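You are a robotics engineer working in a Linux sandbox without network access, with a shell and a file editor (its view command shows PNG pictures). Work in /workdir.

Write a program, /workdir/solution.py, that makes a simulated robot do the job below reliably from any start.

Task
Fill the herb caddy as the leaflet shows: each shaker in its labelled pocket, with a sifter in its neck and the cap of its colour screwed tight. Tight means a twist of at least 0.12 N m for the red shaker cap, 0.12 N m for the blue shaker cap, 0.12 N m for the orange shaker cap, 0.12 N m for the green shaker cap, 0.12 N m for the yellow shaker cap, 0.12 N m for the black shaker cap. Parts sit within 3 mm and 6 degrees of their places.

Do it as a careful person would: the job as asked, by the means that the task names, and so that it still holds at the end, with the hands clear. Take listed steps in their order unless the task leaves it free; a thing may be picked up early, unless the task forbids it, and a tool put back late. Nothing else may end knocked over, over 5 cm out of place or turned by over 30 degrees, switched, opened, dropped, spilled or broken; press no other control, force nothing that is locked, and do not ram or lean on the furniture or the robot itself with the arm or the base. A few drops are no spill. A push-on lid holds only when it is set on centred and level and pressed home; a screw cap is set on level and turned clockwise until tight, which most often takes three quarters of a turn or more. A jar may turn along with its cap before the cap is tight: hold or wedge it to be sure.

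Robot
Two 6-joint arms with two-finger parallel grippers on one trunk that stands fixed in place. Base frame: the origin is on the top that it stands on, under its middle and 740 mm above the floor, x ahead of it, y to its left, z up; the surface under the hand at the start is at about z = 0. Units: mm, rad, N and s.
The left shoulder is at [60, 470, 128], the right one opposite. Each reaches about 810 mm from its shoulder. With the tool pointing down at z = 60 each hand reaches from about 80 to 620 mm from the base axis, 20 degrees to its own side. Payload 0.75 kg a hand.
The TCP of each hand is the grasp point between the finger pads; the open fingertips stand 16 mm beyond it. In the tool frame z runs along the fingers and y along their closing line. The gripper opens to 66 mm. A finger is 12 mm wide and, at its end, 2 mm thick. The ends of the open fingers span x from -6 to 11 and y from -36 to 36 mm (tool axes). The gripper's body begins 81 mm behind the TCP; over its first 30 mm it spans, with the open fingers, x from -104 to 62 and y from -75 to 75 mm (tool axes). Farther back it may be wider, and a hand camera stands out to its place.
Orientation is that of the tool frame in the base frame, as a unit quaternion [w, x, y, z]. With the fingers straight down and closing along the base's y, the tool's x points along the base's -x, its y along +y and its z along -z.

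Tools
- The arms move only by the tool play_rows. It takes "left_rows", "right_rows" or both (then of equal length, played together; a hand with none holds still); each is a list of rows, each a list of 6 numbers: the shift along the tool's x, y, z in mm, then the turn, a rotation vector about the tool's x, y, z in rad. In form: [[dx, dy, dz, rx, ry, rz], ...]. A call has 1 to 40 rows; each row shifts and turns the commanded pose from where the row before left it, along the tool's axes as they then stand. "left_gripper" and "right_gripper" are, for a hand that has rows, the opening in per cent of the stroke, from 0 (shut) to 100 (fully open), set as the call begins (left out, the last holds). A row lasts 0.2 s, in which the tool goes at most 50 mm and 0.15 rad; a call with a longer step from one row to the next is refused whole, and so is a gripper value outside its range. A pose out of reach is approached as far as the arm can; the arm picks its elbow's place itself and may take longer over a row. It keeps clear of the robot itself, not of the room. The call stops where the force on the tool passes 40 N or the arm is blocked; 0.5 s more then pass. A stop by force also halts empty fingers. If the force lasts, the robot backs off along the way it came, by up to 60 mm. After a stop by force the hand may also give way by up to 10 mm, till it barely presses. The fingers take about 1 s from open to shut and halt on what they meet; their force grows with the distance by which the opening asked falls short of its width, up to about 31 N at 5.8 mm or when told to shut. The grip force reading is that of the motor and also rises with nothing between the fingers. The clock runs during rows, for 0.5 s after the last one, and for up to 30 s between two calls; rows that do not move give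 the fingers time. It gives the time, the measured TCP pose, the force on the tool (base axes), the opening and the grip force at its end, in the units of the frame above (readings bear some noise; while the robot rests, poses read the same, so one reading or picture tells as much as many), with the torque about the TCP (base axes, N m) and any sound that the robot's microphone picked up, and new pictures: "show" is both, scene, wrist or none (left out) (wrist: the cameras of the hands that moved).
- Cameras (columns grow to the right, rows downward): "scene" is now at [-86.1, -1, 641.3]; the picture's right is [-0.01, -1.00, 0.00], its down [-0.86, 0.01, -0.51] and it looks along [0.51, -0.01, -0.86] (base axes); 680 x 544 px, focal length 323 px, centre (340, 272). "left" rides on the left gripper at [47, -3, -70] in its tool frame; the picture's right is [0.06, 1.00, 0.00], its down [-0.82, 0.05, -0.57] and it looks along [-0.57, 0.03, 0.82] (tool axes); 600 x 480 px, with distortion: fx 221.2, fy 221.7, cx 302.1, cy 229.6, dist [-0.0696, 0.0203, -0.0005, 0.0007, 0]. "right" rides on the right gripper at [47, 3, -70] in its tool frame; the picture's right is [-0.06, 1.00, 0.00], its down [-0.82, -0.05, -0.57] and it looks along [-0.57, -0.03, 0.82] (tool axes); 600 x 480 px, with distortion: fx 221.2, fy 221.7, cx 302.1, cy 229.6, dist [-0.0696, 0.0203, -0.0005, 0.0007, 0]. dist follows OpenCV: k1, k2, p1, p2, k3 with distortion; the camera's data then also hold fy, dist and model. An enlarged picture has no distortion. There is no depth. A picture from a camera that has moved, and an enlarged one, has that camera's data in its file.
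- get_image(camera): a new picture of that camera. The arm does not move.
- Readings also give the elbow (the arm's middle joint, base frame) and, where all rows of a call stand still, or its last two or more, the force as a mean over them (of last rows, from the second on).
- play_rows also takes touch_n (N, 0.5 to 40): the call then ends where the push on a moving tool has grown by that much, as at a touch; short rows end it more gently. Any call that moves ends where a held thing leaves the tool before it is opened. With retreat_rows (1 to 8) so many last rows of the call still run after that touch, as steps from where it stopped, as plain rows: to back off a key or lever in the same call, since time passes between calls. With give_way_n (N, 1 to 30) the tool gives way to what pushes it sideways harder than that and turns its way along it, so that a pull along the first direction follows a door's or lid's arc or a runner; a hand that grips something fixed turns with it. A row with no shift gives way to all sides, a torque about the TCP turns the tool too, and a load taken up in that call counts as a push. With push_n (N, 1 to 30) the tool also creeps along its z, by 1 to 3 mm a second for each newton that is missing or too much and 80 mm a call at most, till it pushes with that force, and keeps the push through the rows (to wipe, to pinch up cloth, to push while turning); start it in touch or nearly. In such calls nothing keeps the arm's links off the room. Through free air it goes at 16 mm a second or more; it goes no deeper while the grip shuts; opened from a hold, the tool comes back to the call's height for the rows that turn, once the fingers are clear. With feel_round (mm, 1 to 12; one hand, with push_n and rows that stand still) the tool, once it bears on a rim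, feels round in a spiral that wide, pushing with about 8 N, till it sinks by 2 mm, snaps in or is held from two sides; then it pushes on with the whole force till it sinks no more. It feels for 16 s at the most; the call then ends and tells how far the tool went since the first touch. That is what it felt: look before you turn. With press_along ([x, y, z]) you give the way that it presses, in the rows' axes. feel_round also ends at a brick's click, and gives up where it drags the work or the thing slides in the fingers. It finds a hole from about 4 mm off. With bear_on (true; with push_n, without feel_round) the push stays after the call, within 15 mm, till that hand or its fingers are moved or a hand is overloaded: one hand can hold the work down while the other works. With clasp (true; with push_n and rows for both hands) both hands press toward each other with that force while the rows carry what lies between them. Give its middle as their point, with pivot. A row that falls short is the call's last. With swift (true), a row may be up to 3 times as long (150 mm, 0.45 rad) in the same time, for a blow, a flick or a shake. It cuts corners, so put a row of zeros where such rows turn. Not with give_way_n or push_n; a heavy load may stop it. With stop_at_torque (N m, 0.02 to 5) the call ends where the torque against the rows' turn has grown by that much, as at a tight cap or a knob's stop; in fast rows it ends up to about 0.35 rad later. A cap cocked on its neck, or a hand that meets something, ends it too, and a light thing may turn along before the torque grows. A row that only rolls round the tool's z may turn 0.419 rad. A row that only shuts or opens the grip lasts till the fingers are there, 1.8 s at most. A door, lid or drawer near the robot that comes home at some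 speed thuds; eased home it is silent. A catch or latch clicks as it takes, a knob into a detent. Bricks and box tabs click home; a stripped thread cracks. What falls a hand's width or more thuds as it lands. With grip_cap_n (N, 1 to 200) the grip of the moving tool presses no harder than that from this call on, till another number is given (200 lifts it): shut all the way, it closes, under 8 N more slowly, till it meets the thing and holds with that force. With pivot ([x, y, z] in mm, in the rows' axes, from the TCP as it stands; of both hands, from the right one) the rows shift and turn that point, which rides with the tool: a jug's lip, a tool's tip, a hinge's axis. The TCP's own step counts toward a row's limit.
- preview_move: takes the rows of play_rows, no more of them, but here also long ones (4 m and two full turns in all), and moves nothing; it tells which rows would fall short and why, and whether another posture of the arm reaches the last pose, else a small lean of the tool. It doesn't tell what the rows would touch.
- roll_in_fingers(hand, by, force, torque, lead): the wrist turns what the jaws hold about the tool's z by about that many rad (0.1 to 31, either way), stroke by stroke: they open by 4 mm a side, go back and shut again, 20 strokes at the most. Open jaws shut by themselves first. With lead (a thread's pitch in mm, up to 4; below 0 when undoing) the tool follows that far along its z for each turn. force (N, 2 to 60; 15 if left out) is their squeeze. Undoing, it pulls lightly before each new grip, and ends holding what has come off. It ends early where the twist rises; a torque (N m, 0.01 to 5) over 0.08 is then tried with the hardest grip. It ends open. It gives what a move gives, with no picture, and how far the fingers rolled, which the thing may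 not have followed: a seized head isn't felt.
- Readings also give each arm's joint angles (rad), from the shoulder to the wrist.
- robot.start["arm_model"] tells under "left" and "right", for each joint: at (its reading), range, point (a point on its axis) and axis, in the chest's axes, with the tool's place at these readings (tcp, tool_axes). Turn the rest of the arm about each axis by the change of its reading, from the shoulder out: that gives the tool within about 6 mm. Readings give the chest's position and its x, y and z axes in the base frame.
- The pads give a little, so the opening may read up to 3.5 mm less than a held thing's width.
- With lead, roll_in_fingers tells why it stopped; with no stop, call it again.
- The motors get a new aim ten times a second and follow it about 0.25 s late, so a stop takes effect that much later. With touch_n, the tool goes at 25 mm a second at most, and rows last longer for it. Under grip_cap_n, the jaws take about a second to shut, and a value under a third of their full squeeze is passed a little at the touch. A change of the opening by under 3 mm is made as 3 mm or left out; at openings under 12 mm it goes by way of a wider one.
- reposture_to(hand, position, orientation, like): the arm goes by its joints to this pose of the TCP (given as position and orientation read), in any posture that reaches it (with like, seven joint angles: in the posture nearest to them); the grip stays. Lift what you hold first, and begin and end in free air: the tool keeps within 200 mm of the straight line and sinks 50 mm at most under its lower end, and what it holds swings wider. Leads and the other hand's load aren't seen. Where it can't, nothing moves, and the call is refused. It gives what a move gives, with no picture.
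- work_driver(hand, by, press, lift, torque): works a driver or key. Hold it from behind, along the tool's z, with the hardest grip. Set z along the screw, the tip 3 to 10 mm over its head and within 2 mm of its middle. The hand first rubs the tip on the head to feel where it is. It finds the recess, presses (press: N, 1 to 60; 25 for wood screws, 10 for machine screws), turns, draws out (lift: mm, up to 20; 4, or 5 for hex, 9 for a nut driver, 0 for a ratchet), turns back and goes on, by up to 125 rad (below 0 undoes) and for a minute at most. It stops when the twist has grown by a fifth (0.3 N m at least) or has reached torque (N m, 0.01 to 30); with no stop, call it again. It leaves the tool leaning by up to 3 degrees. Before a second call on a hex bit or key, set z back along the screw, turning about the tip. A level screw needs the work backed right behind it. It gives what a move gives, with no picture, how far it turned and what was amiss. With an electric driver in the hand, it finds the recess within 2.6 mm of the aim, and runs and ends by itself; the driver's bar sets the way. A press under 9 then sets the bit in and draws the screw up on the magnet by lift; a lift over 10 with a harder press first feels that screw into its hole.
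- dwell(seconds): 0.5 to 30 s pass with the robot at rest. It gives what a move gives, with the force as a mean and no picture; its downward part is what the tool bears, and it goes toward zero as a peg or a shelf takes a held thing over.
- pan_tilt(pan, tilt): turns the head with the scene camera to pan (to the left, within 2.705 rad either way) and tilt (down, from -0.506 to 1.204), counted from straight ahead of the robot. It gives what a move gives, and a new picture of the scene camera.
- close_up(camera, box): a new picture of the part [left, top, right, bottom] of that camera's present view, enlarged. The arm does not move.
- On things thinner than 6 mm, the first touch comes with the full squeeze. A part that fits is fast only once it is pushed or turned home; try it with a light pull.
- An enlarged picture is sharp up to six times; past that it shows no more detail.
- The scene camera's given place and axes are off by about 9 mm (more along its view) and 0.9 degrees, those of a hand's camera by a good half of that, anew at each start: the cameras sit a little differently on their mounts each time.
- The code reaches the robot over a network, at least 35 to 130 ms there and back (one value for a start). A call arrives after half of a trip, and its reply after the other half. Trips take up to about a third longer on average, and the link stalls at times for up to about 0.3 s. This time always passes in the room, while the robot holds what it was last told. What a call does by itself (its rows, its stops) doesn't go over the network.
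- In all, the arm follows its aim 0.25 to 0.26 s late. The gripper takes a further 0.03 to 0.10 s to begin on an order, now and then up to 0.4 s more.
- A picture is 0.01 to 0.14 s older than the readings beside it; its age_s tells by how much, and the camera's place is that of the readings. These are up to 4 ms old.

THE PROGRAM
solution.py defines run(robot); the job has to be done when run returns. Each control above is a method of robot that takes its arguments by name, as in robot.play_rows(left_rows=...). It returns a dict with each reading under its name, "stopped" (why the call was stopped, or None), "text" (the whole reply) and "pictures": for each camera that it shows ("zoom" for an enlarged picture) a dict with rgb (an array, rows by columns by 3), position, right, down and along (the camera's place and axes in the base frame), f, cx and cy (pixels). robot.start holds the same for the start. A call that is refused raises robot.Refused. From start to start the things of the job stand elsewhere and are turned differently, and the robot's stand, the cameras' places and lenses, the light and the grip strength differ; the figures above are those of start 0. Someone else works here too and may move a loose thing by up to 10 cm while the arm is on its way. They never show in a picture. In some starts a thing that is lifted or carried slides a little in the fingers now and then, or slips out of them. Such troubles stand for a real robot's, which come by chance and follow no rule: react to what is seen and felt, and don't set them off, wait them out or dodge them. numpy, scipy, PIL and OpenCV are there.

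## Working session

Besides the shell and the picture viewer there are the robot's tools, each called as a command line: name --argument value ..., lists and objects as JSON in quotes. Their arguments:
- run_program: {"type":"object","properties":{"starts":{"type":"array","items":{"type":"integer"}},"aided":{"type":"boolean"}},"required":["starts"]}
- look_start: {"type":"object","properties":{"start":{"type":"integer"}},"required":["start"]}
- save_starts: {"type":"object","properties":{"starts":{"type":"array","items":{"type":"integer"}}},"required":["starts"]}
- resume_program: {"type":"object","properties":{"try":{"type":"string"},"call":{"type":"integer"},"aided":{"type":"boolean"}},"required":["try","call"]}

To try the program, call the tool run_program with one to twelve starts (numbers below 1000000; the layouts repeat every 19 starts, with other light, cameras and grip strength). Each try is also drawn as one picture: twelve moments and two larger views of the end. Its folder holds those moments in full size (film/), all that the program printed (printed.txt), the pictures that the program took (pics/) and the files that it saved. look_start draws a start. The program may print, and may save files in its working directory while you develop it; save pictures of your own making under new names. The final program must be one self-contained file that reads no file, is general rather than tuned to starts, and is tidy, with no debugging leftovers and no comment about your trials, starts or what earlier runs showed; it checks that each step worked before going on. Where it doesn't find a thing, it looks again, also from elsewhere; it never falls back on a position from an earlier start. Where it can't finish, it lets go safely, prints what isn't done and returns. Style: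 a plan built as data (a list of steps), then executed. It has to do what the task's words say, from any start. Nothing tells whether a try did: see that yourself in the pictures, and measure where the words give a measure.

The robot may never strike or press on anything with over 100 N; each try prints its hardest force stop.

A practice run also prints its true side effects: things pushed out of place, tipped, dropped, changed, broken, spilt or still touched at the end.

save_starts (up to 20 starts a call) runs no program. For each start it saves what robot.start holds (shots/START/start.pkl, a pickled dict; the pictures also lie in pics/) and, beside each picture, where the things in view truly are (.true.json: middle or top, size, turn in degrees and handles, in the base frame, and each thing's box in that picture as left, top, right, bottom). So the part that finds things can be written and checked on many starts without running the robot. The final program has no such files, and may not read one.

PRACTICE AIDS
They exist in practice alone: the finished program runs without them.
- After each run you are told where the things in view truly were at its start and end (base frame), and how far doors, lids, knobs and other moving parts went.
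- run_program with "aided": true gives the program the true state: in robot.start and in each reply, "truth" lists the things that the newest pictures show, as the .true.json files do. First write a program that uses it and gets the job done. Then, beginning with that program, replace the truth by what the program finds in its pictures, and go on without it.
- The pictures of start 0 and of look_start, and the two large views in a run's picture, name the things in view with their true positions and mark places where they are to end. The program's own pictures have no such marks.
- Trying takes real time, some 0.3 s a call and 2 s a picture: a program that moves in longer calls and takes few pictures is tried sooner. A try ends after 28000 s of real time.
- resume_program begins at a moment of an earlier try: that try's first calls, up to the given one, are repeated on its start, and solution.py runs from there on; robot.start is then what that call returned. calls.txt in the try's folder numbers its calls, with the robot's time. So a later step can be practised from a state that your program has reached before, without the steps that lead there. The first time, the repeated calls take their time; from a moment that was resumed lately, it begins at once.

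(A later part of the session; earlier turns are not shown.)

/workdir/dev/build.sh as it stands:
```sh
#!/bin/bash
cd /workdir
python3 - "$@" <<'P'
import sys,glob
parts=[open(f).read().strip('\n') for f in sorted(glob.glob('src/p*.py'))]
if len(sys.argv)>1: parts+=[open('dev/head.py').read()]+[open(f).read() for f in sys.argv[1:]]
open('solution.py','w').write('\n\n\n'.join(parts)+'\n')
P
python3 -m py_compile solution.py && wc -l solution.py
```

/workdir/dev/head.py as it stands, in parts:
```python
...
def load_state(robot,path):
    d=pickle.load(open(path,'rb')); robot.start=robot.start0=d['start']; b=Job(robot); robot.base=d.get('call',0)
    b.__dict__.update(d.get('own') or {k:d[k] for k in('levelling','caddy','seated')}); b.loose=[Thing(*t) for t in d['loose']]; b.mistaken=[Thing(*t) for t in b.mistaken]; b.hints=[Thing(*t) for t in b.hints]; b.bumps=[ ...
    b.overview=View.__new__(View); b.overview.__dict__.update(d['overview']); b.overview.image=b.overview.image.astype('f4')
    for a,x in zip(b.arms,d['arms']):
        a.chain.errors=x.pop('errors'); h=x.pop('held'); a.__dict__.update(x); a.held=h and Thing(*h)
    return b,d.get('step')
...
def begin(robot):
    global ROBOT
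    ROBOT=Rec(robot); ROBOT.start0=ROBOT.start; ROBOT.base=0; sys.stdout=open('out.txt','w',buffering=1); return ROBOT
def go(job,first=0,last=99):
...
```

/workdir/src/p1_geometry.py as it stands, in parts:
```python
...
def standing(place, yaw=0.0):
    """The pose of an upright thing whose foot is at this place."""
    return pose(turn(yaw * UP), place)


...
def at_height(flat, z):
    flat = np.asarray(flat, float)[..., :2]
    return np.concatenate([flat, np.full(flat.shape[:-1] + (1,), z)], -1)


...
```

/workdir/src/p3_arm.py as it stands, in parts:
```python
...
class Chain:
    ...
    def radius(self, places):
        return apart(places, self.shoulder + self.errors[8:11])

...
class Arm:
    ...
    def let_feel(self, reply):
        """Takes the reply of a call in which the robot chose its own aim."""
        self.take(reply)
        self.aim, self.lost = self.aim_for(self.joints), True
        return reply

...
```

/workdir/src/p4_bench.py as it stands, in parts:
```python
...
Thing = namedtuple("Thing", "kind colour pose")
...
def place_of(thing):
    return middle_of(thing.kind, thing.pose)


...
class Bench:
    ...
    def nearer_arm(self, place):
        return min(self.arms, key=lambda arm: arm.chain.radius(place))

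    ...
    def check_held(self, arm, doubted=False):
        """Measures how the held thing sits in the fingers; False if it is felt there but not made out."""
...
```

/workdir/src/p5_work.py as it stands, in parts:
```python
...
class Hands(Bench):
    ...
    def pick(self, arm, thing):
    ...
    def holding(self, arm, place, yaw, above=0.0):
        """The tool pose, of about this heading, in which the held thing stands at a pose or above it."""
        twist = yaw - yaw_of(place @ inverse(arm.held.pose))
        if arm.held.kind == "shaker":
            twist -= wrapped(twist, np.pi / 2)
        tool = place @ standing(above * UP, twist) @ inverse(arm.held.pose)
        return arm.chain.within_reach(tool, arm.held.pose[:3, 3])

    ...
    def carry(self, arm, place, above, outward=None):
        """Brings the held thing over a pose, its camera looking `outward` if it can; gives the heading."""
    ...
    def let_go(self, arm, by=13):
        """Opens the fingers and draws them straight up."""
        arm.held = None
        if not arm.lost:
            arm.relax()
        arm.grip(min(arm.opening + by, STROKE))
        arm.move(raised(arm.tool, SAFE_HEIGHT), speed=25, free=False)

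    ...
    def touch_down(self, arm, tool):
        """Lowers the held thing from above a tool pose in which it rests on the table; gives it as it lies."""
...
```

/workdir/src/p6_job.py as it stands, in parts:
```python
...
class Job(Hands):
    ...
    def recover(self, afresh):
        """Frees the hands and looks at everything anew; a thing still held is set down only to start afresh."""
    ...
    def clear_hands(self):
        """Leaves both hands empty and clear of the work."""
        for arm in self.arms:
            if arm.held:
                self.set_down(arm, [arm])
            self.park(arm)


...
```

run_program --starts '[504]'

```text
start 504: the program ran to its end; ended at 298 s after 190 calls; force stops 0; side effects: none; picture: runs/074_start504/film.png
truly, at the start (base frame, mm): bamboo herb caddy middle [298.0, 36.0, 17.0], turned -7.0 degrees; garlic shaker middle [395.0, 361.0, 41.0], turned -96.0 degrees; white sifter middle [249.0, 363.0, 11.0], turned -91.0 degrees; oregano shaker middle [393.0, 289.0, 41.0], turned -87.0 degrees; white sifter middle [247.0, 291.0, 11.0], turned -91.0 degrees; salt shaker middle [392.0, 217.0, 41.0], turned -83.0 degrees; white sifter middle [246.0, 219.0, 11.0], turned -91.0 degrees; chilli shaker middle [400.0, -167.0, 41.0], turned -94.0 degrees; white sifter middle [254.0, -170.0, 11.0], turned -89.0 degrees; pepper shaker middle [402.0, -239.0, 41.0], turned -85.0 degrees; white sifter middle [118.0, -243.0, 7.0], turned 15.0 degrees; seasoning shaker middle [403.0, -311.0, 41.0], turned -81.0 degrees; white sifter middle [170.0, -346.0, 7.0], turned 83.0 degrees; red shaker cap middle [322.0, 362.0, 15.0], turned -91.0 degrees; blue shaker cap middle [320.0, 290.0, 15.0],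 turned -91.0 degrees; orange shaker cap middle [319.0, 218.0, 15.0], turned -91.0 degrees
truly, at the end (base frame, mm): bamboo herb caddy middle [291.0, 28.0, 17.0], turned -6.0 degrees; garlic shaker middle [395.0, 361.0, 41.0], turned -96.0 degrees; white sifter middle [249.0, 363.0, 11.0], turned -91.0 degrees; oregano shaker middle [393.0, 289.0, 41.0], turned -87.0 degrees; white sifter middle [247.0, 291.0, 11.0], turned -91.0 degrees; salt shaker middle [392.0, 217.0, 41.0], turned -83.0 degrees; white sifter middle [246.0, 219.0, 11.0], turned -91.0 degrees; chilli shaker middle [297.0, 77.0, 49.0], turned -6.0 degrees; white sifter middle [254.0, -170.0, 11.0], turned -89.0 degrees; pepper shaker middle [402.0, -239.0, 41.0], turned -85.0 degrees; white sifter middle [118.0, -243.0, 7.0], turned 15.0 degrees; seasoning shaker middle [373.0, 69.0, 49.0], turned -6.0 degrees; white sifter middle [170.0, -346.0, 7.0], turned 83.0 degrees; red shaker cap middle [322.0, 362.0, 15.0], turned -91.0 degrees; blue shaker cap middle [320.0, 290.0, 15.0], turned -91.0 degrees; orange shaker cap middle [319.0, 218.0, 15.0], turned -91.0 degrees
```

```bash
cd /workdir && cut -c1-260 $(ls -d runs/*_start504 | tail -1)/out.txt
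```

```text
STEP 0 find the caddy and its parts call 0 t 0 real 0
    gather ([('cap', 'black')], [('cap', 'black', '[ 338.8 -310.    13.3]', 0), ('cap', 'black', '[ 324.2 -298.5   35.6]', 120)]) #8-8
  caddy [304.8  41.5   0. ] y-7.4 t0.0 loose 17
STEP 1 calibrate the right arm call 8 t 8.5 real 32
STEP 2 calibrate the left arm call 32 t 68.1 real 72
STEP 3 look for any part that the head did not find call 58 t 110.8 real 104
      see cap black w20 [-4.9  0.2  2.8  0.1 -0.1 -1.7] s1.00 n77 #63
    examine ('[ 333.9 -309.8   16.1]', 'slant 0') #62-63
STEP 4 stand the orange shaker in its pocket call 63 t 121.8 real 115
    best_slide (array([-9., -9.,  0.]), np.float64(561.519549344922), np.float64(549.0187950186116)) #63-63
    check_caddy [ 0.1 -0.  -0.   0.1] #67-68
    check_caddy [ 0.4  0.1  0.1 -0. ] #69-70
    check_caddy [-0.  -0.3 -0.   1.3] #82-83
      see shaker orange w20 [-4.  -0.4  1.   0.   0.  -0.1] s0.83 n91 #88
    examine ('[ 407.6 -308.4   40. ]', 'slant 0') #87-88
      see shaker orange w8 [ 0.   0.   1.2  0.1 -0.  -0. ] s0.91 n99 #90
      see shaker orange w8 [ 0.2  0.5 -0.3  0.2  0.1 -0.2] s0.81 n60 #96
    check_held [ 2.2 -0.3 59. ] y90.2 t0.5 p0 #95-96
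    pick ('right', 'shaker', 'orange', '[ 411.5 -308.     2. ] y9.5 t0.1', 41.5) #83-96
      see shaker orange w8 [ 0.4  0.4 -0.3  0.1 -0.1 -0.1] s0.85 n63 #101
    check_held [ 2.2 -0.4 59. ] y90.1 t0.4 p0 #100-101
    touch_down ('[130.5 -85.4  37.1]', 'slant 0', 'pitch 0', '[ 0.4 -0.5  0.5  0.1 -0.   0.3]') #101-103
    set_down [130.5 -85.4   0. ] y0.3 t0.0 #96-106
      see shaker orange w20 [ 1.4  0.1  0.3 -0.1 -0.2  0.2] s0.83 n94 #111
    examine ('[131.7 -85.2  37.3]', 'slant 0') #110-111
      see shaker orange w8 [ 0.1 -0.2 -0.9  0.1 -0.   0.2] s0.84 n94 #113
      see shaker orange w8 [ 0.  -0.1  0.4  0.   0.2  0.1] s0.84 n67 #118
    check_held [ 1.9  0.  58.8] y-90.1 t0.2 p-0 #117-118
    pick ('left', 'shaker', 'orange', '[130.5 -85.4   0. ] y0.3 t0.0', 41.5) #106-118
    check_caddy [ 0.1  0.2  0.5 -0. ] #121-122
      see shaker orange w8 [ 0.3  0.1  0.3  0.  -0.2 -0.1] s0.83 n67 #123
    check_held [ 1.7  0.2 58.9] y-89.9 t0.2 p0 #122-123
    dip ('8.9', '[-0.1 -0.1 -6.8]', [-5.0, 5.9, 3.4]) #126-127
    dip ('4.2', '[ 0.   0.1 -0.1]', [-2.4, 4.1, 4.8]) #127-128
    dip ('6.6', '[-0.5  0.7 -7.1]', [-5.3, 6.1, -1.3]) #128-129
    dip ('3.5', '[ 0.1 -0.1 -0.7]', [-2.5, 3.2, 4.5]) #130-131
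    lower (True, '[ 0.7  0.2 -0.2  0.1 -0.2]', 'r510') #123-131
      see shaker orange w10 [ 0.6  0.  -0.8  0.2  0.   0.9] s0.87 n98 #136
    confirm [ 0.6  0.1 -0.8] y91.0 t0.2 #134-136
STEP 5 stand the red shaker in its pocket call 136 t 224.0 real 208
      see shaker red w20 [-2.2 -0.9  1.   0.1  0.   0.1] s0.83 n90 #141
    examine ('[ 405.1 -164.5   40.8]', 'slant 0') #140-141
      see shaker red w8 [ 0.2 -0.1  0.4  0.  -0.1  0.4] s0.94 n102 #143
      see shaker red w8 [-0.1  0.6 -0.1  0.2  0.5 -0.1] s0.82 n60 #149
    check_held [ 1.6  0.1 56.7] y0.1 t0.8 p1 #148-149
    pick ('right', 'shaker', 'red', '[ 407.3 -163.5    2.8] y85.9 t0.0', 41.5) #136-149
      see shaker red w8 [-0.1  0.6  0.2  0.2  0.5 -0.3] s0.92 n66 #153
    check_held [ 1.5  0.1 56.4] y0.3 t0.8 p1 #152-153
    touch_down ('[130.9 -83.7  37.1]', 'slant 0', 'pitch 1', '[0.9 1.2 0.8 0.4 0.  0.5]') #153-155
    set_down [130.9 -83.5   0. ] y90.5 t0.0 #149-158
      see shaker red w20 [ 1.   0.2  0.   0.  -0.2  0. ] s0.85 n96 #163
    examine ('[131.8 -83.3  37. ]', 'slant 0') #162-163
      see shaker red w8 [ 0.2 -0.1 -0.4  0.  -0.   0.2] s0.85 n95 #165
      see shaker red w8 [ 0.5 -0.7 -1.6  0.2 -0.6  0. ] s0.82 n68 #172
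    check_held [ 3.6  0.5 60.6] y180.0 t0.6 p-0 #171-172
    pick ('left', 'shaker', 'red', '[130.9 -83.5   0. ] y90.5 t0.0', 41.5) #158-172
    check_caddy [ 0.1  0.3 -0.1 -0. ] #175-176
      see shaker red w8 [ 0.9  0.2 -1.  -0.  -0.3 -0.4] s0.79 n64 #177
    check_held [ 3.5  0.3 60. ] y-179.6 t0.3 p0 #176-177
    dip ('9.4', '[-0.2 -0.  -7.2]', [-1.0, 0.2, 1.0]) #179-180
    dip ('4.2', '[ 0.3 -0.4 -1.3]', [1.2, -1.5, 2.6]) #180-181
    dip ('6.7', '[-0.  -0.2 -3.7]', [-1.5, 0.6, 5.7]) #182-183
    lower (True, '[ 0.4 -0.6  0.   0.4 -0.5]', 'r460') #177-183
      see shaker red w10 [ 0.4 -0.8  0.2  0.  -0.2  0.3] s0.85 n95 #188
    confirm [ 0.5 -0.7  0.2] y-179.6 t0.1 #186-188
DONE call 188 t 292.4 real 274
```

```bash
cd /workdir && cat > dev/z11.py <<'P'
def misplace(job,kind,colour,where,told):
    where=at_height(where,0); arm=job.nearer_arm(where)
    thing=min([t for t in job.loose if t[:2]==(kind,colour)],key=lambda t:arm.chain.radius(place_of(t)))
    for k in range(3):
        try:
            job.pick(arm,thing); place=standing(where); yaw=job.carry(arm,place,22); job.check_held(arm)
            thing=job.touch_down(arm,job.holding(arm,place,yaw)); job.let_go(arm); break
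        except Trouble as e:
            print('MISPLACE trouble',e); job.recover(True); return
    print('MISPLACED',kind,colour,where)
    if told is not None: job.loose.append(thing._replace(pose=standing(at_height(told,0))))
    else:
        for a in job.arms: a.last_place=None
def run(robot):
    reply=robot.start; robot=begin(robot); job,first=load_state(robot,'/workdir/runs/074_start504/state_05.pkl')
    r=robot.dwell(seconds=0.5)
    for arm in job.arms: arm.let_feel({**r,'stopped':None})
    job.seated={}; job.loose.append(Thing('shaker','orange',standing((130.5,-85.4,0))))
    go(job,4,5)
    misplace(job,'shaker','red',(50,-80),(130,-85)); go(job,5,6)
    misplace(job,'shaker','green',(-20,170),None); go(job,6,7)
    misplace(job,'shaker','blue',(10,290),(95,270)); go(job,7,8)
    job.clear_hands()
P
dev/build.sh dev/z11.py
```

```text
2401 solution.py
```

resume_program --try "073_start504" --call 110

```text
start 504: the program ran to its end; ended at 1040 s after 446 calls; force stops 0; side effects: none; picture: runs/075_start504/film.png
truly, at the start (base frame, mm): bamboo herb caddy middle [298.0, 36.0, 17.0], turned -7.0 degrees; garlic shaker middle [395.0, 361.0, 41.0], turned -96.0 degrees; white sifter middle [249.0, 363.0, 11.0], turned -91.0 degrees; oregano shaker middle [393.0, 289.0, 41.0], turned -87.0 degrees; white sifter middle [247.0, 291.0, 11.0], turned -91.0 degrees; salt shaker middle [392.0, 217.0, 41.0], turned -83.0 degrees; white sifter middle [246.0, 219.0, 11.0], turned -91.0 degrees; chilli shaker middle [400.0, -167.0, 41.0], turned -94.0 degrees; white sifter middle [254.0, -170.0, 11.0], turned -89.0 degrees; pepper shaker middle [402.0, -239.0, 41.0], turned -85.0 degrees; white sifter middle [118.0, -243.0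, 7.0], turned 15.0 degrees; seasoning shaker middle [403.0, -311.0, 41.0], turned -81.0 degrees; white sifter middle [170.0, -346.0, 7.0], turned 83.0 degrees; red shaker cap middle [322.0, 362.0, 15.0], turned -91.0 degrees; blue shaker cap middle [320.0, 290.0, 15.0], turned -91.0 degrees; orange shaker cap middle [319.0, 218.0, 15.0], turned -91.0 degrees
truly, at the end (base frame, mm): bamboo herb caddy middle [291.0, 28.0, 17.0], turned -6.0 degrees; garlic shaker middle [395.0, 361.0, 41.0], turned -96.0 degrees; white sifter middle [249.0, 363.0, 11.0], turned -91.0 degrees; oregano shaker middle [221.0, 86.0, 49.0], turned 173.0 degrees; white sifter middle [247.0, 291.0, 11.0], turned -91.0 degrees; salt shaker middle [363.0, -12.0, 49.0], turned 84.0 degrees; white sifter middle [246.0, 219.0, 11.0], turned -91.0 degrees; chilli shaker middle [297.0, 77.0, 49.0], turned -7.0 degrees; white sifter middle [254.0, -170.0, 11.0], turned -89.0 degrees; pepper shaker middle [402.0, -239.0, 41.0], turned -85.0 degrees; white sifter middle [118.0, -243.0, 7.0], turned 15.0 degrees; seasoning shaker middle [373.0, 68.0, 49.0], turned 84.0 degrees; white sifter middle [170.0, -346.0, 7.0], turned 83.0 degrees; red shaker cap middle [322.0, 362.0, 15.0], turned -91.0 degrees; blue shaker cap middle [320.0, 290.0, 15.0], turned -91.0 degrees; orange shaker cap middle [319.0, 218.0, 15.0], turned -91.0 degrees
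```

```bash
cd /workdir && grep -v "dip\|check_held\|check_caddy\| w8 " $(ls -d runs/*_start504 | tail -1)/out.txt | cut -c1-300
```

```text
STEP 4 stand the orange shaker in its pocket call 137 t 205.8 real 0
      see shaker orange w20 NONE #4
        fallen []
    examine None #3-4
stand the orange shaker in its pocket: the part is not where it was
    gather ([('shaker', 'orange'), ('cap', 'black')], [('cap', 'black', '[ 333.9 -309.8   16.1]', 0), ('shaker', 'orange', '[ 540.  -115.4   49.2]', 49), ('cap', 'black', '[ 338.4 -309.7   14.1]', 0), ('cap', 'black', '[ 324.4 -298.9   33.4]', 24)]) #16-16
    survey ([('shaker', 'orange'), ('cap', 'black')], []) #10-16
      see cap black w20 [ 0.4  0.1  0.3 -0.  -0.  -2.1] s1.00 n91 #19
    examine ('[ 334.3 -309.7   16.4]', 'slant 0') #18-19
      see shaker orange w20 NONE #22
        fallen []
    examine None #21-22
    gather ([], []) #25-25
    search [] #16-25
      see shaker orange w20 [-0.5  0.7  0.4  0.  -0.  -0.4] s0.69 n75 #28
    examine ('[  44.4 -109.3   37.5]', 'slant 0') #27-28
    pick ('right', 'shaker', 'orange', '[  44.9 -109.8    0.1] y89.3 t0.2', 41.5) #25-35
    touch_down ('[130.5 -84.4  37.1]', 'slant 0', 'pitch 0', '[ 0.5  0.6  1.  -0.1 -0.2  0.1]') #38-40
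    set_down [130.7 -84.5   0. ] y-179.9 t0.0 #35-43
      see shaker orange w20 [ 1.2 -0.6  0.2 -0.  -0.1  0.4] s0.83 n94 #48
    examine ('[131.8 -85.1  37.2]', 'slant 0') #47-48
    pick ('left', 'shaker', 'orange', '[130.7 -84.5   0. ] y-179.9 t0.0', 41.5) #43-56
    lower (True, '[ 0.7 -0.4 -0.2 -0.  -0.3]', 'r511') #61-69
      see shaker orange w10 [ 0.1 -0.7 -0.3  0.1 -0.1  0.6] s0.88 n99 #74
    confirm [ 0.2 -0.7 -0.3] y-89.4 t0.1 #72-74
DONE call 210 t 343.3 real 134
      see shaker red w20 [-2.9 -0.8  2.5  0.1 -0.1  0.7] s0.88 n96 #79
    examine ('[ 404.8 -164.5   41.7]', 'slant 0') #78-79
    pick ('right', 'shaker', 'red', '[ 407.7 -163.6    2.2] y86.1 t0.0', 41.5) #74-86
    touch_down ('[ 49.8 -79.7  37.1]', 'slant 0', 'pitch 0', '[-0.2  0.2  0.   0.2  0.1 -0.3]') #91-93
MISPLACED shaker red [ 50. -80.   0.]
STEP 5 stand the red shaker in its pocket call 232 t 377.1 real 0
      see shaker red w20 NONE #101
        fallen []
    examine None #100-101
stand the red shaker in its pocket: the part is not where it was
    gather ([('shaker', 'red'), ('cap', 'black')], [('cap', 'black', '[ 334.3 -309.7   16.4]', 0), ('cap', 'black', '[ 338.6 -309.9   14.2]', 0), ('cap', 'black', '[ 324.  -298.4   35.9]', 120)]) #113-113
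    survey ([('shaker', 'red'), ('cap', 'black')], []) #107-113
      see cap black w20 [ 0.1  0.   0.2  0.  -0.1  9.5] s1.00 n91 #116
    examine ('[ 334.4 -309.6   16.7]', 'slant 0') #115-116
    gather ([('shaker', 'red')], []) #119-119
    gather ([], []) #122-122
    search [] #113-122
      see shaker red w20 [-0.4  0.5 -0.7 -0.  -0.1 -1.2] s0.64 n49 #125
    examine ('[ 49.9 -79.9  37.4]', 'slant 0') #124-125
    pick ('right', 'shaker', 'red', '[ 50.2 -80.2   1.1] y0.1 t0.3', 41.5) #122-135
    touch_down ('[123.7  93.1  38.2]', 'slant 3', 'pitch 6', '[-1.   0.1 -0.   0.1  0.2  0.3]') #138-140
    set_down [123.8  95.1   0. ] y90.3 t0.0 #135-143
      see shaker red w20 [ 0.5 -1.7  1.2 -0.  -0.3 -1.5] s0.86 n97 #148
    examine ('[124.2  93.5  38.2]', 'slant 0') #147-148
    pick ('left', 'shaker', 'red', '[123.8  95.1   0. ] y90.3 t0.0', 41.5) #143-155
    lower (True, '[ 0.   0.1 -0.2 -0.3 -0.3]', 'r460') #159-163
      see shaker red w10 [-0.1 -0.6 -0.2  0.  -0.2  0.4] s0.87 n98 #168
    confirm [-0.1 -0.6 -0.2] y-179.8 t0.1 #166-168
DONE call 304 t 508.3 real 134
      see shaker green w20 [-0.3 -0.7  2.4 -0.  -0.1  0. ] s0.90 n101 #171
    examine ('[399.9 292.1  41.3]', 'slant 0') #170-171
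    pick ('left', 'shaker', 'green', '[400.1 292.6   1.9] y3.1 t0.2', 41.5) #168-179
    touch_down ('[-20.  169.1  37.1]', 'slant 0', 'pitch -0', '[ 0.  -1.  -1.8  0.2 -0.1  0.1]') #184-186
MISPLACED shaker green [-20. 170.   0.]
STEP 6 stand the green shaker in its pocket call 325 t 540.4 real 0
    gather ([('shaker', 'green')], [('shaker', 'green', '[226.6  51.  116.4]', 4)]) #192-192
      see shaker green w20 NONE #195
        fallen [('[216.5  49.2 114.5]', '5 s0.61 n46')]
    examine ('[216.5  49.2 114.5]', 'slant 5') #194-195
    search [] #189-195
      see shaker green w20 NONE #198
        fallen [('[208.9  48.3 109.6]', '12 s0.61 n54')]
    examine ('[208.9  48.3 109.6]', 'slant 12') #197-198
stand the green shaker in its pocket: the part has gone from under the hand
    gather ([('shaker', 'green'), ('cap', 'black')], [('cap', 'black', '[ 334.4 -309.6   16.7]', 0), ('cap', 'black', '[ 338.5 -309.8   14.1]', 0), ('cap', 'black', '[ 324.6 -299.5   33.4]', 99)]) #212-212
    survey ([('shaker', 'green'), ('cap', 'black')], []) #206-212
      see cap black w20 [-0.2  0.2 -0.2 -0.   0.  22.1] s1.00 n90 #215
    examine ('[ 334.2 -309.5   16.5]', 'slant 0') #214-215
    gather ([('shaker', 'green')], []) #220-220
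    gather ([('shaker', 'green')], []) #223-223
    gather ([('shaker', 'green')], []) #228-228
    gather ([('shaker', 'green')], []) #231-231
    gather ([('shaker', 'green')], []) #234-234
    gather ([('shaker', 'green')], []) #237-237
    gather ([('shaker', 'green')], []) #240-240
    gather ([('shaker', 'green')], []) #243-243
    gather ([('shaker', 'green')], []) #248-248
    gather ([('shaker', 'green')], []) #251-251
    gather ([('shaker', 'green')], []) #254-254
    gather ([('shaker', 'green')], []) #257-257
    gather ([('shaker', 'green')], []) #260-260
    gather ([], []) #263-263
    search [] #212-263
      see shaker green w20 [ 0.4  0.3 -2.   0.1 -0.1  0.4] s0.87 n97 #266
    examine ('[-19.6 169.3  34.8]', 'slant 0') #265-266
    pick ('left', 'shaker', 'green', '[-20.2 169.2  -0.2] y-0.2 t0.3', 41.5) #263-274
    lower (True, '[ 0.5  0.6 -0.   0.1  0.4]', 'r418') #279-284
      see shaker green w10 [ 0.2 -0.5 -1.3  0.  -0.1  0.5] s0.63 n71 #289
    confirm [ 0.2 -0.5 -1.3] y-89.5 t0.0 #287-289
DONE call 425 t 742.5 real 218
      see shaker blue w20 [ 0.8  0.1  1.9 -0.1 -0.2 -0.6] s0.92 n104 #292
    examine ('[398.8 220.6  42.3]', 'slant 0') #291-292
    pick ('left', 'shaker', 'blue', '[398.2 220.5   3.3] y7.6 t0.1', 41.5) #289-299
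    touch_down ('[ 10.3 290.2  37.2]', 'slant 0', 'pitch -0', '[ 0.2  0.1 -1.2  0.4 -0.2  0.3]') #304-306
MISPLACED shaker blue [ 10. 290.   0.]
STEP 7 stand the blue shaker in its pocket call 445 t 773.2 real 0
      see shaker blue w20 NONE #312
        fallen []
    examine None #311-312
stand the blue shaker in its pocket: the part is not where it was
    gather ([('shaker', 'blue'), ('cap', 'black')], [('cap', 'black', '[ 334.2 -309.5   16.5]', 0), ('cap', 'black', '[ 338.4 -309.7   14. ]', 0), ('cap', 'black', '[ 323.6 -298.    36.5]', 120)]) #324-324
    survey ([('shaker', 'blue'), ('cap', 'black')], []) #318-324
      see cap black w20 [ 0.3 -0.4 -0.3 -0.1  0.   6.8] s1.00 n86 #327
    examine ('[ 334.5 -309.8   16.2]', 'slant 0') #326-327
    gather ([('shaker', 'blue')], []) #332-332
    gather ([('shaker', 'blue')], []) #335-335
    gather ([('shaker', 'blue')], []) #340-340
    gather ([('shaker', 'blue')], []) #343-343
    gather ([('shaker', 'blue')], []) #346-346
    gather ([('shaker', 'blue')], []) #349-349
    gather ([('shaker', 'blue')], []) #352-352
    gather ([('shaker', 'blue')], []) #355-355
    gather ([('shaker', 'blue')], []) #360-360
    gather ([('shaker', 'blue')], []) #363-363
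    gather ([('shaker', 'blue')], []) #366-366
    gather ([('shaker', 'blue')], []) #369-369
    gather ([('shaker', 'blue')], []) #372-372
    gather ([('shaker', 'blue')], []) #375-375
    search [('shaker', 'blue')] #324-375
stand the blue shaker in its pocket: no shaker is to be found
    gather ([('shaker', 'blue'), ('cap', 'black')], [('cap', 'black', '[ 334.5 -309.8   16.2]', 0), ('cap', 'black', '[ 338.5 -309.8   13.9]', 0)]) #387-387
    survey ([('shaker', 'blue'), ('cap', 'black')], []) #381-387
      see cap black w20 [-0.1  0.3  0.1  0.   0.   0.2] s1.00 n92 #390
    examine ('[ 334.4 -309.5   16.4]', 'slant 0') #389-390
    gather ([], []) #395-395
    search [] #387-395
      see shaker blue w20 [-0.1  1.1 -1.4 -0.2  0.   0.3] s0.82 n92 #398
    examine ('[ 10.4 290.2  36.8]', 'slant 0') #397-398
    pick ('left', 'shaker', 'blue', '[ 10.5 289.3   1.2] y0.4 t0.5', 41.5) #395-406
    touch_down ('[129.7 -84.8  37.1]', 'slant 0', 'pitch -0', '[-0.2  0.2 -1.  -0.1  0.1  0. ]') #411-413
    set_down [129.7 -84.9   0. ] y0.0 t0.0 #406-416
      see shaker blue w20 [-0.7  0.8 -1.5  0.2 -0.  -0.1] s0.74 n81 #421
    examine ('[129.  -84.2  35.5]', 'slant 0') #420-421
    pick ('right', 'shaker', 'blue', '[129.7 -84.9   0. ] y0.0 t0.0', 41.5) #416-428
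    lower (True, '[ 0.8  0.4  0.2 -0.2 -0.6]', 'r551') #433-439
      see shaker blue w10 [ 0.2  0.3 -1.3 -0.1  0.1 -0.3] s0.75 n81 #444
    confirm [ 0.2  0.3 -1.3] y179.7 t0.0 #442-444
DONE call 580 t 1031.7 real 282
```

```bash
cd /workdir && cat dev/build.sh && dev/build.sh && wc solution.py && awk 'length>120' solution.py | head; grep -n "open(\|pickle\|truth" solution.py; diff /tmp/solution_final2.py solution.py; ls
```

```text
#!/bin/bash
cd /workdir
python3 - "$@" <<'P'
import sys,glob
parts=[open(f).read().strip('\n') for f in sorted(glob.glob('src/p*.py'))]
if len(sys.argv)>1: parts+=[open('dev/head.py').read()]+[open(f).read() for f in sys.argv[1:]]
open('solution.py','w').write('\n\n\n'.join(parts)+'\n')
P
python3 -m py_compile solution.py && wc -l solution.py
2259 solution.py
  2259  13681 111579 solution.py
765,768c765,774
< def is_filled(view, colour, T):
<     """Whether a cap's outline is filled with its colour, as a label's is not."""
<     points = carried(T, np.vstack([circle(radius, z, 12)[0] for radius in (9, 18) for z in (3, CAP_TOP - 3)]))
<     return view.share(colour, points).sum() > 0.4 * view.shows(points).sum()
---
> def is_filled(view, kind, colour, T):
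>     """Whether a cap, or each rim of a shaker's band, shows its colour: a label of the caddy fills less."""
>     if kind == "cap":
>         patches = [np.vstack([circle(radius, z, 12)[0] for radius in (9, 18) for z in (3, CAP_TOP - 3)])]
>     else:
>         eye = carried(inverse(T), view.camera[:3, 3])
>         rims = [rounded_square(SHAKER_HALF, SHAKER_CORNER, z) for z in (BAND[0] + 3, BAND[1] - 3)]
>         patches = [points[facing(points, out, eye) > 0.2] for points, out in rims]
>     patches = [carried(T, patch) for patch in patches]
>     return all(view.share(colour, patch).sum() >= 0.4 * view.shows(patch).sum() for patch in patches)
796c802
<     return sorted((fit for fit in fits if kind != "cap" or is_filled(view, colour, fit.pose)),
---
>     return sorted((fit for fit in fits if kind == "sifter" or is_filled(view, kind, colour, fit.pose)),
969c975
<         self.drops = []
---
>         self.last_place = None
1028c1034
<             self.drops.append(self.tool[:3, 3])
---
>             self.last_place = self.tool[:3, 3]
1209c1215
< LOOKOUTS = [(200, 90), (400, 90), (450, 280), (250, 280), (400, 460)]
---
> LOOKOUTS = [(200, 90), (400, 90), (450, 280), (250, 280), (400, 460), (20, 190)]
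1569a1576,1581
> def can_pick(arm, place):
>     """Whether a place is within an arm's reach, and not past the mast."""
>     passing = apart(np.linspace(arm.chain.shoulder, place), MAST).min()
>     return arm.chain.radius(place) < PICKING_REACH and passing > min(MAST_RADIUS + 50, apart(place, MAST) - 5)
> 
> 
1680a1693
>         arm.last_place = place_of(thing)
1728c1741
<         arm.drops.append(free)
---
>         arm.last_place = free
1732,1735c1745,1747
<         """Seeks the missing parts with the hands' cameras: where one was lost, in the caddy, all over the table."""
<         lookouts = [(arm, at_height(place, 0)) for arm in self.arms for place in arm.drops[-1:]]
<         lookouts += [(self.nearer_arm(self.caddy[:3, 3]), self.caddy[:3, 3])]
<         lookouts += [(arm, at_height(place, 0) * arm.mirror) for arm in self.arms for place in LOOKOUTS]
---
>         """Seeks the missing parts with the hands' cameras: where one last was, in the caddy, all over the table."""
>         places = [arm.last_place for arm in self.arms if arm.last_place is not None] + [self.caddy[:3, 3]]
>         places += [at_height(place, 0) * arm.mirror for arm in self.arms for place in LOOKOUTS]
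1737c1749
<         for arm, place in lookouts:
---
>         for place in places:
1739,1742c1751
<                 self.use(arm).travel(arm.chain.looking_at(place, 300, self.search_rolls[0]), 180)
<                 view = arm.look(place + 140 * heading(np.arange(8) * np.pi / 4))
<                 floors = [2.0] + [POCKET_FLOOR, CADDY_TOP, POCKET_FLOOR + NECK] * int(self.caddy_gap(place) < 40)
<                 self.gather([(view, place[:2] - 130, place[:2] + 130, floor) for floor in floors], LYING, FALLEN)
---
>                 self.look_round(at_height(place, 0))
1747a1757,1766
>     def look_round(self, place):
>         """Seeks the missing parts round a place, from high over it and clear of the mast and the arm's foot."""
>         arm, middle = self.use(self.nearer_arm(place)), place
>         for post, room in ((at_height(MAST, 0), 185), (at_height(arm.chain.shoulder, 0), 240)):
>             middle = post + max(apart(middle, post), room) * heading(bearing(middle - post))
>         arm.travel(arm.chain.looking_at(middle, 300, self.search_rolls[0]), 180)
>         view = arm.look(place + 140 * heading(np.arange(8) * np.pi / 4))
>         floors = [2.0] + [POCKET_FLOOR, CADDY_TOP, POCKET_FLOOR + NECK] * int(self.caddy_gap(place) < 40)
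>         self.gather([(view, place[:2] - 130, place[:2] + 130, floor) for floor in floors], LYING, FALLEN)
> 
1987c2006
<             arms = [arm for arm in able if arm.chain.radius(place_of(thing)) < PICKING_REACH]
---
>             arms = [arm for arm in able if can_pick(arm, place_of(thing))]
__pycache__
all_true.txt
dev
pics
runs
shots
solution.py
src
start0
```

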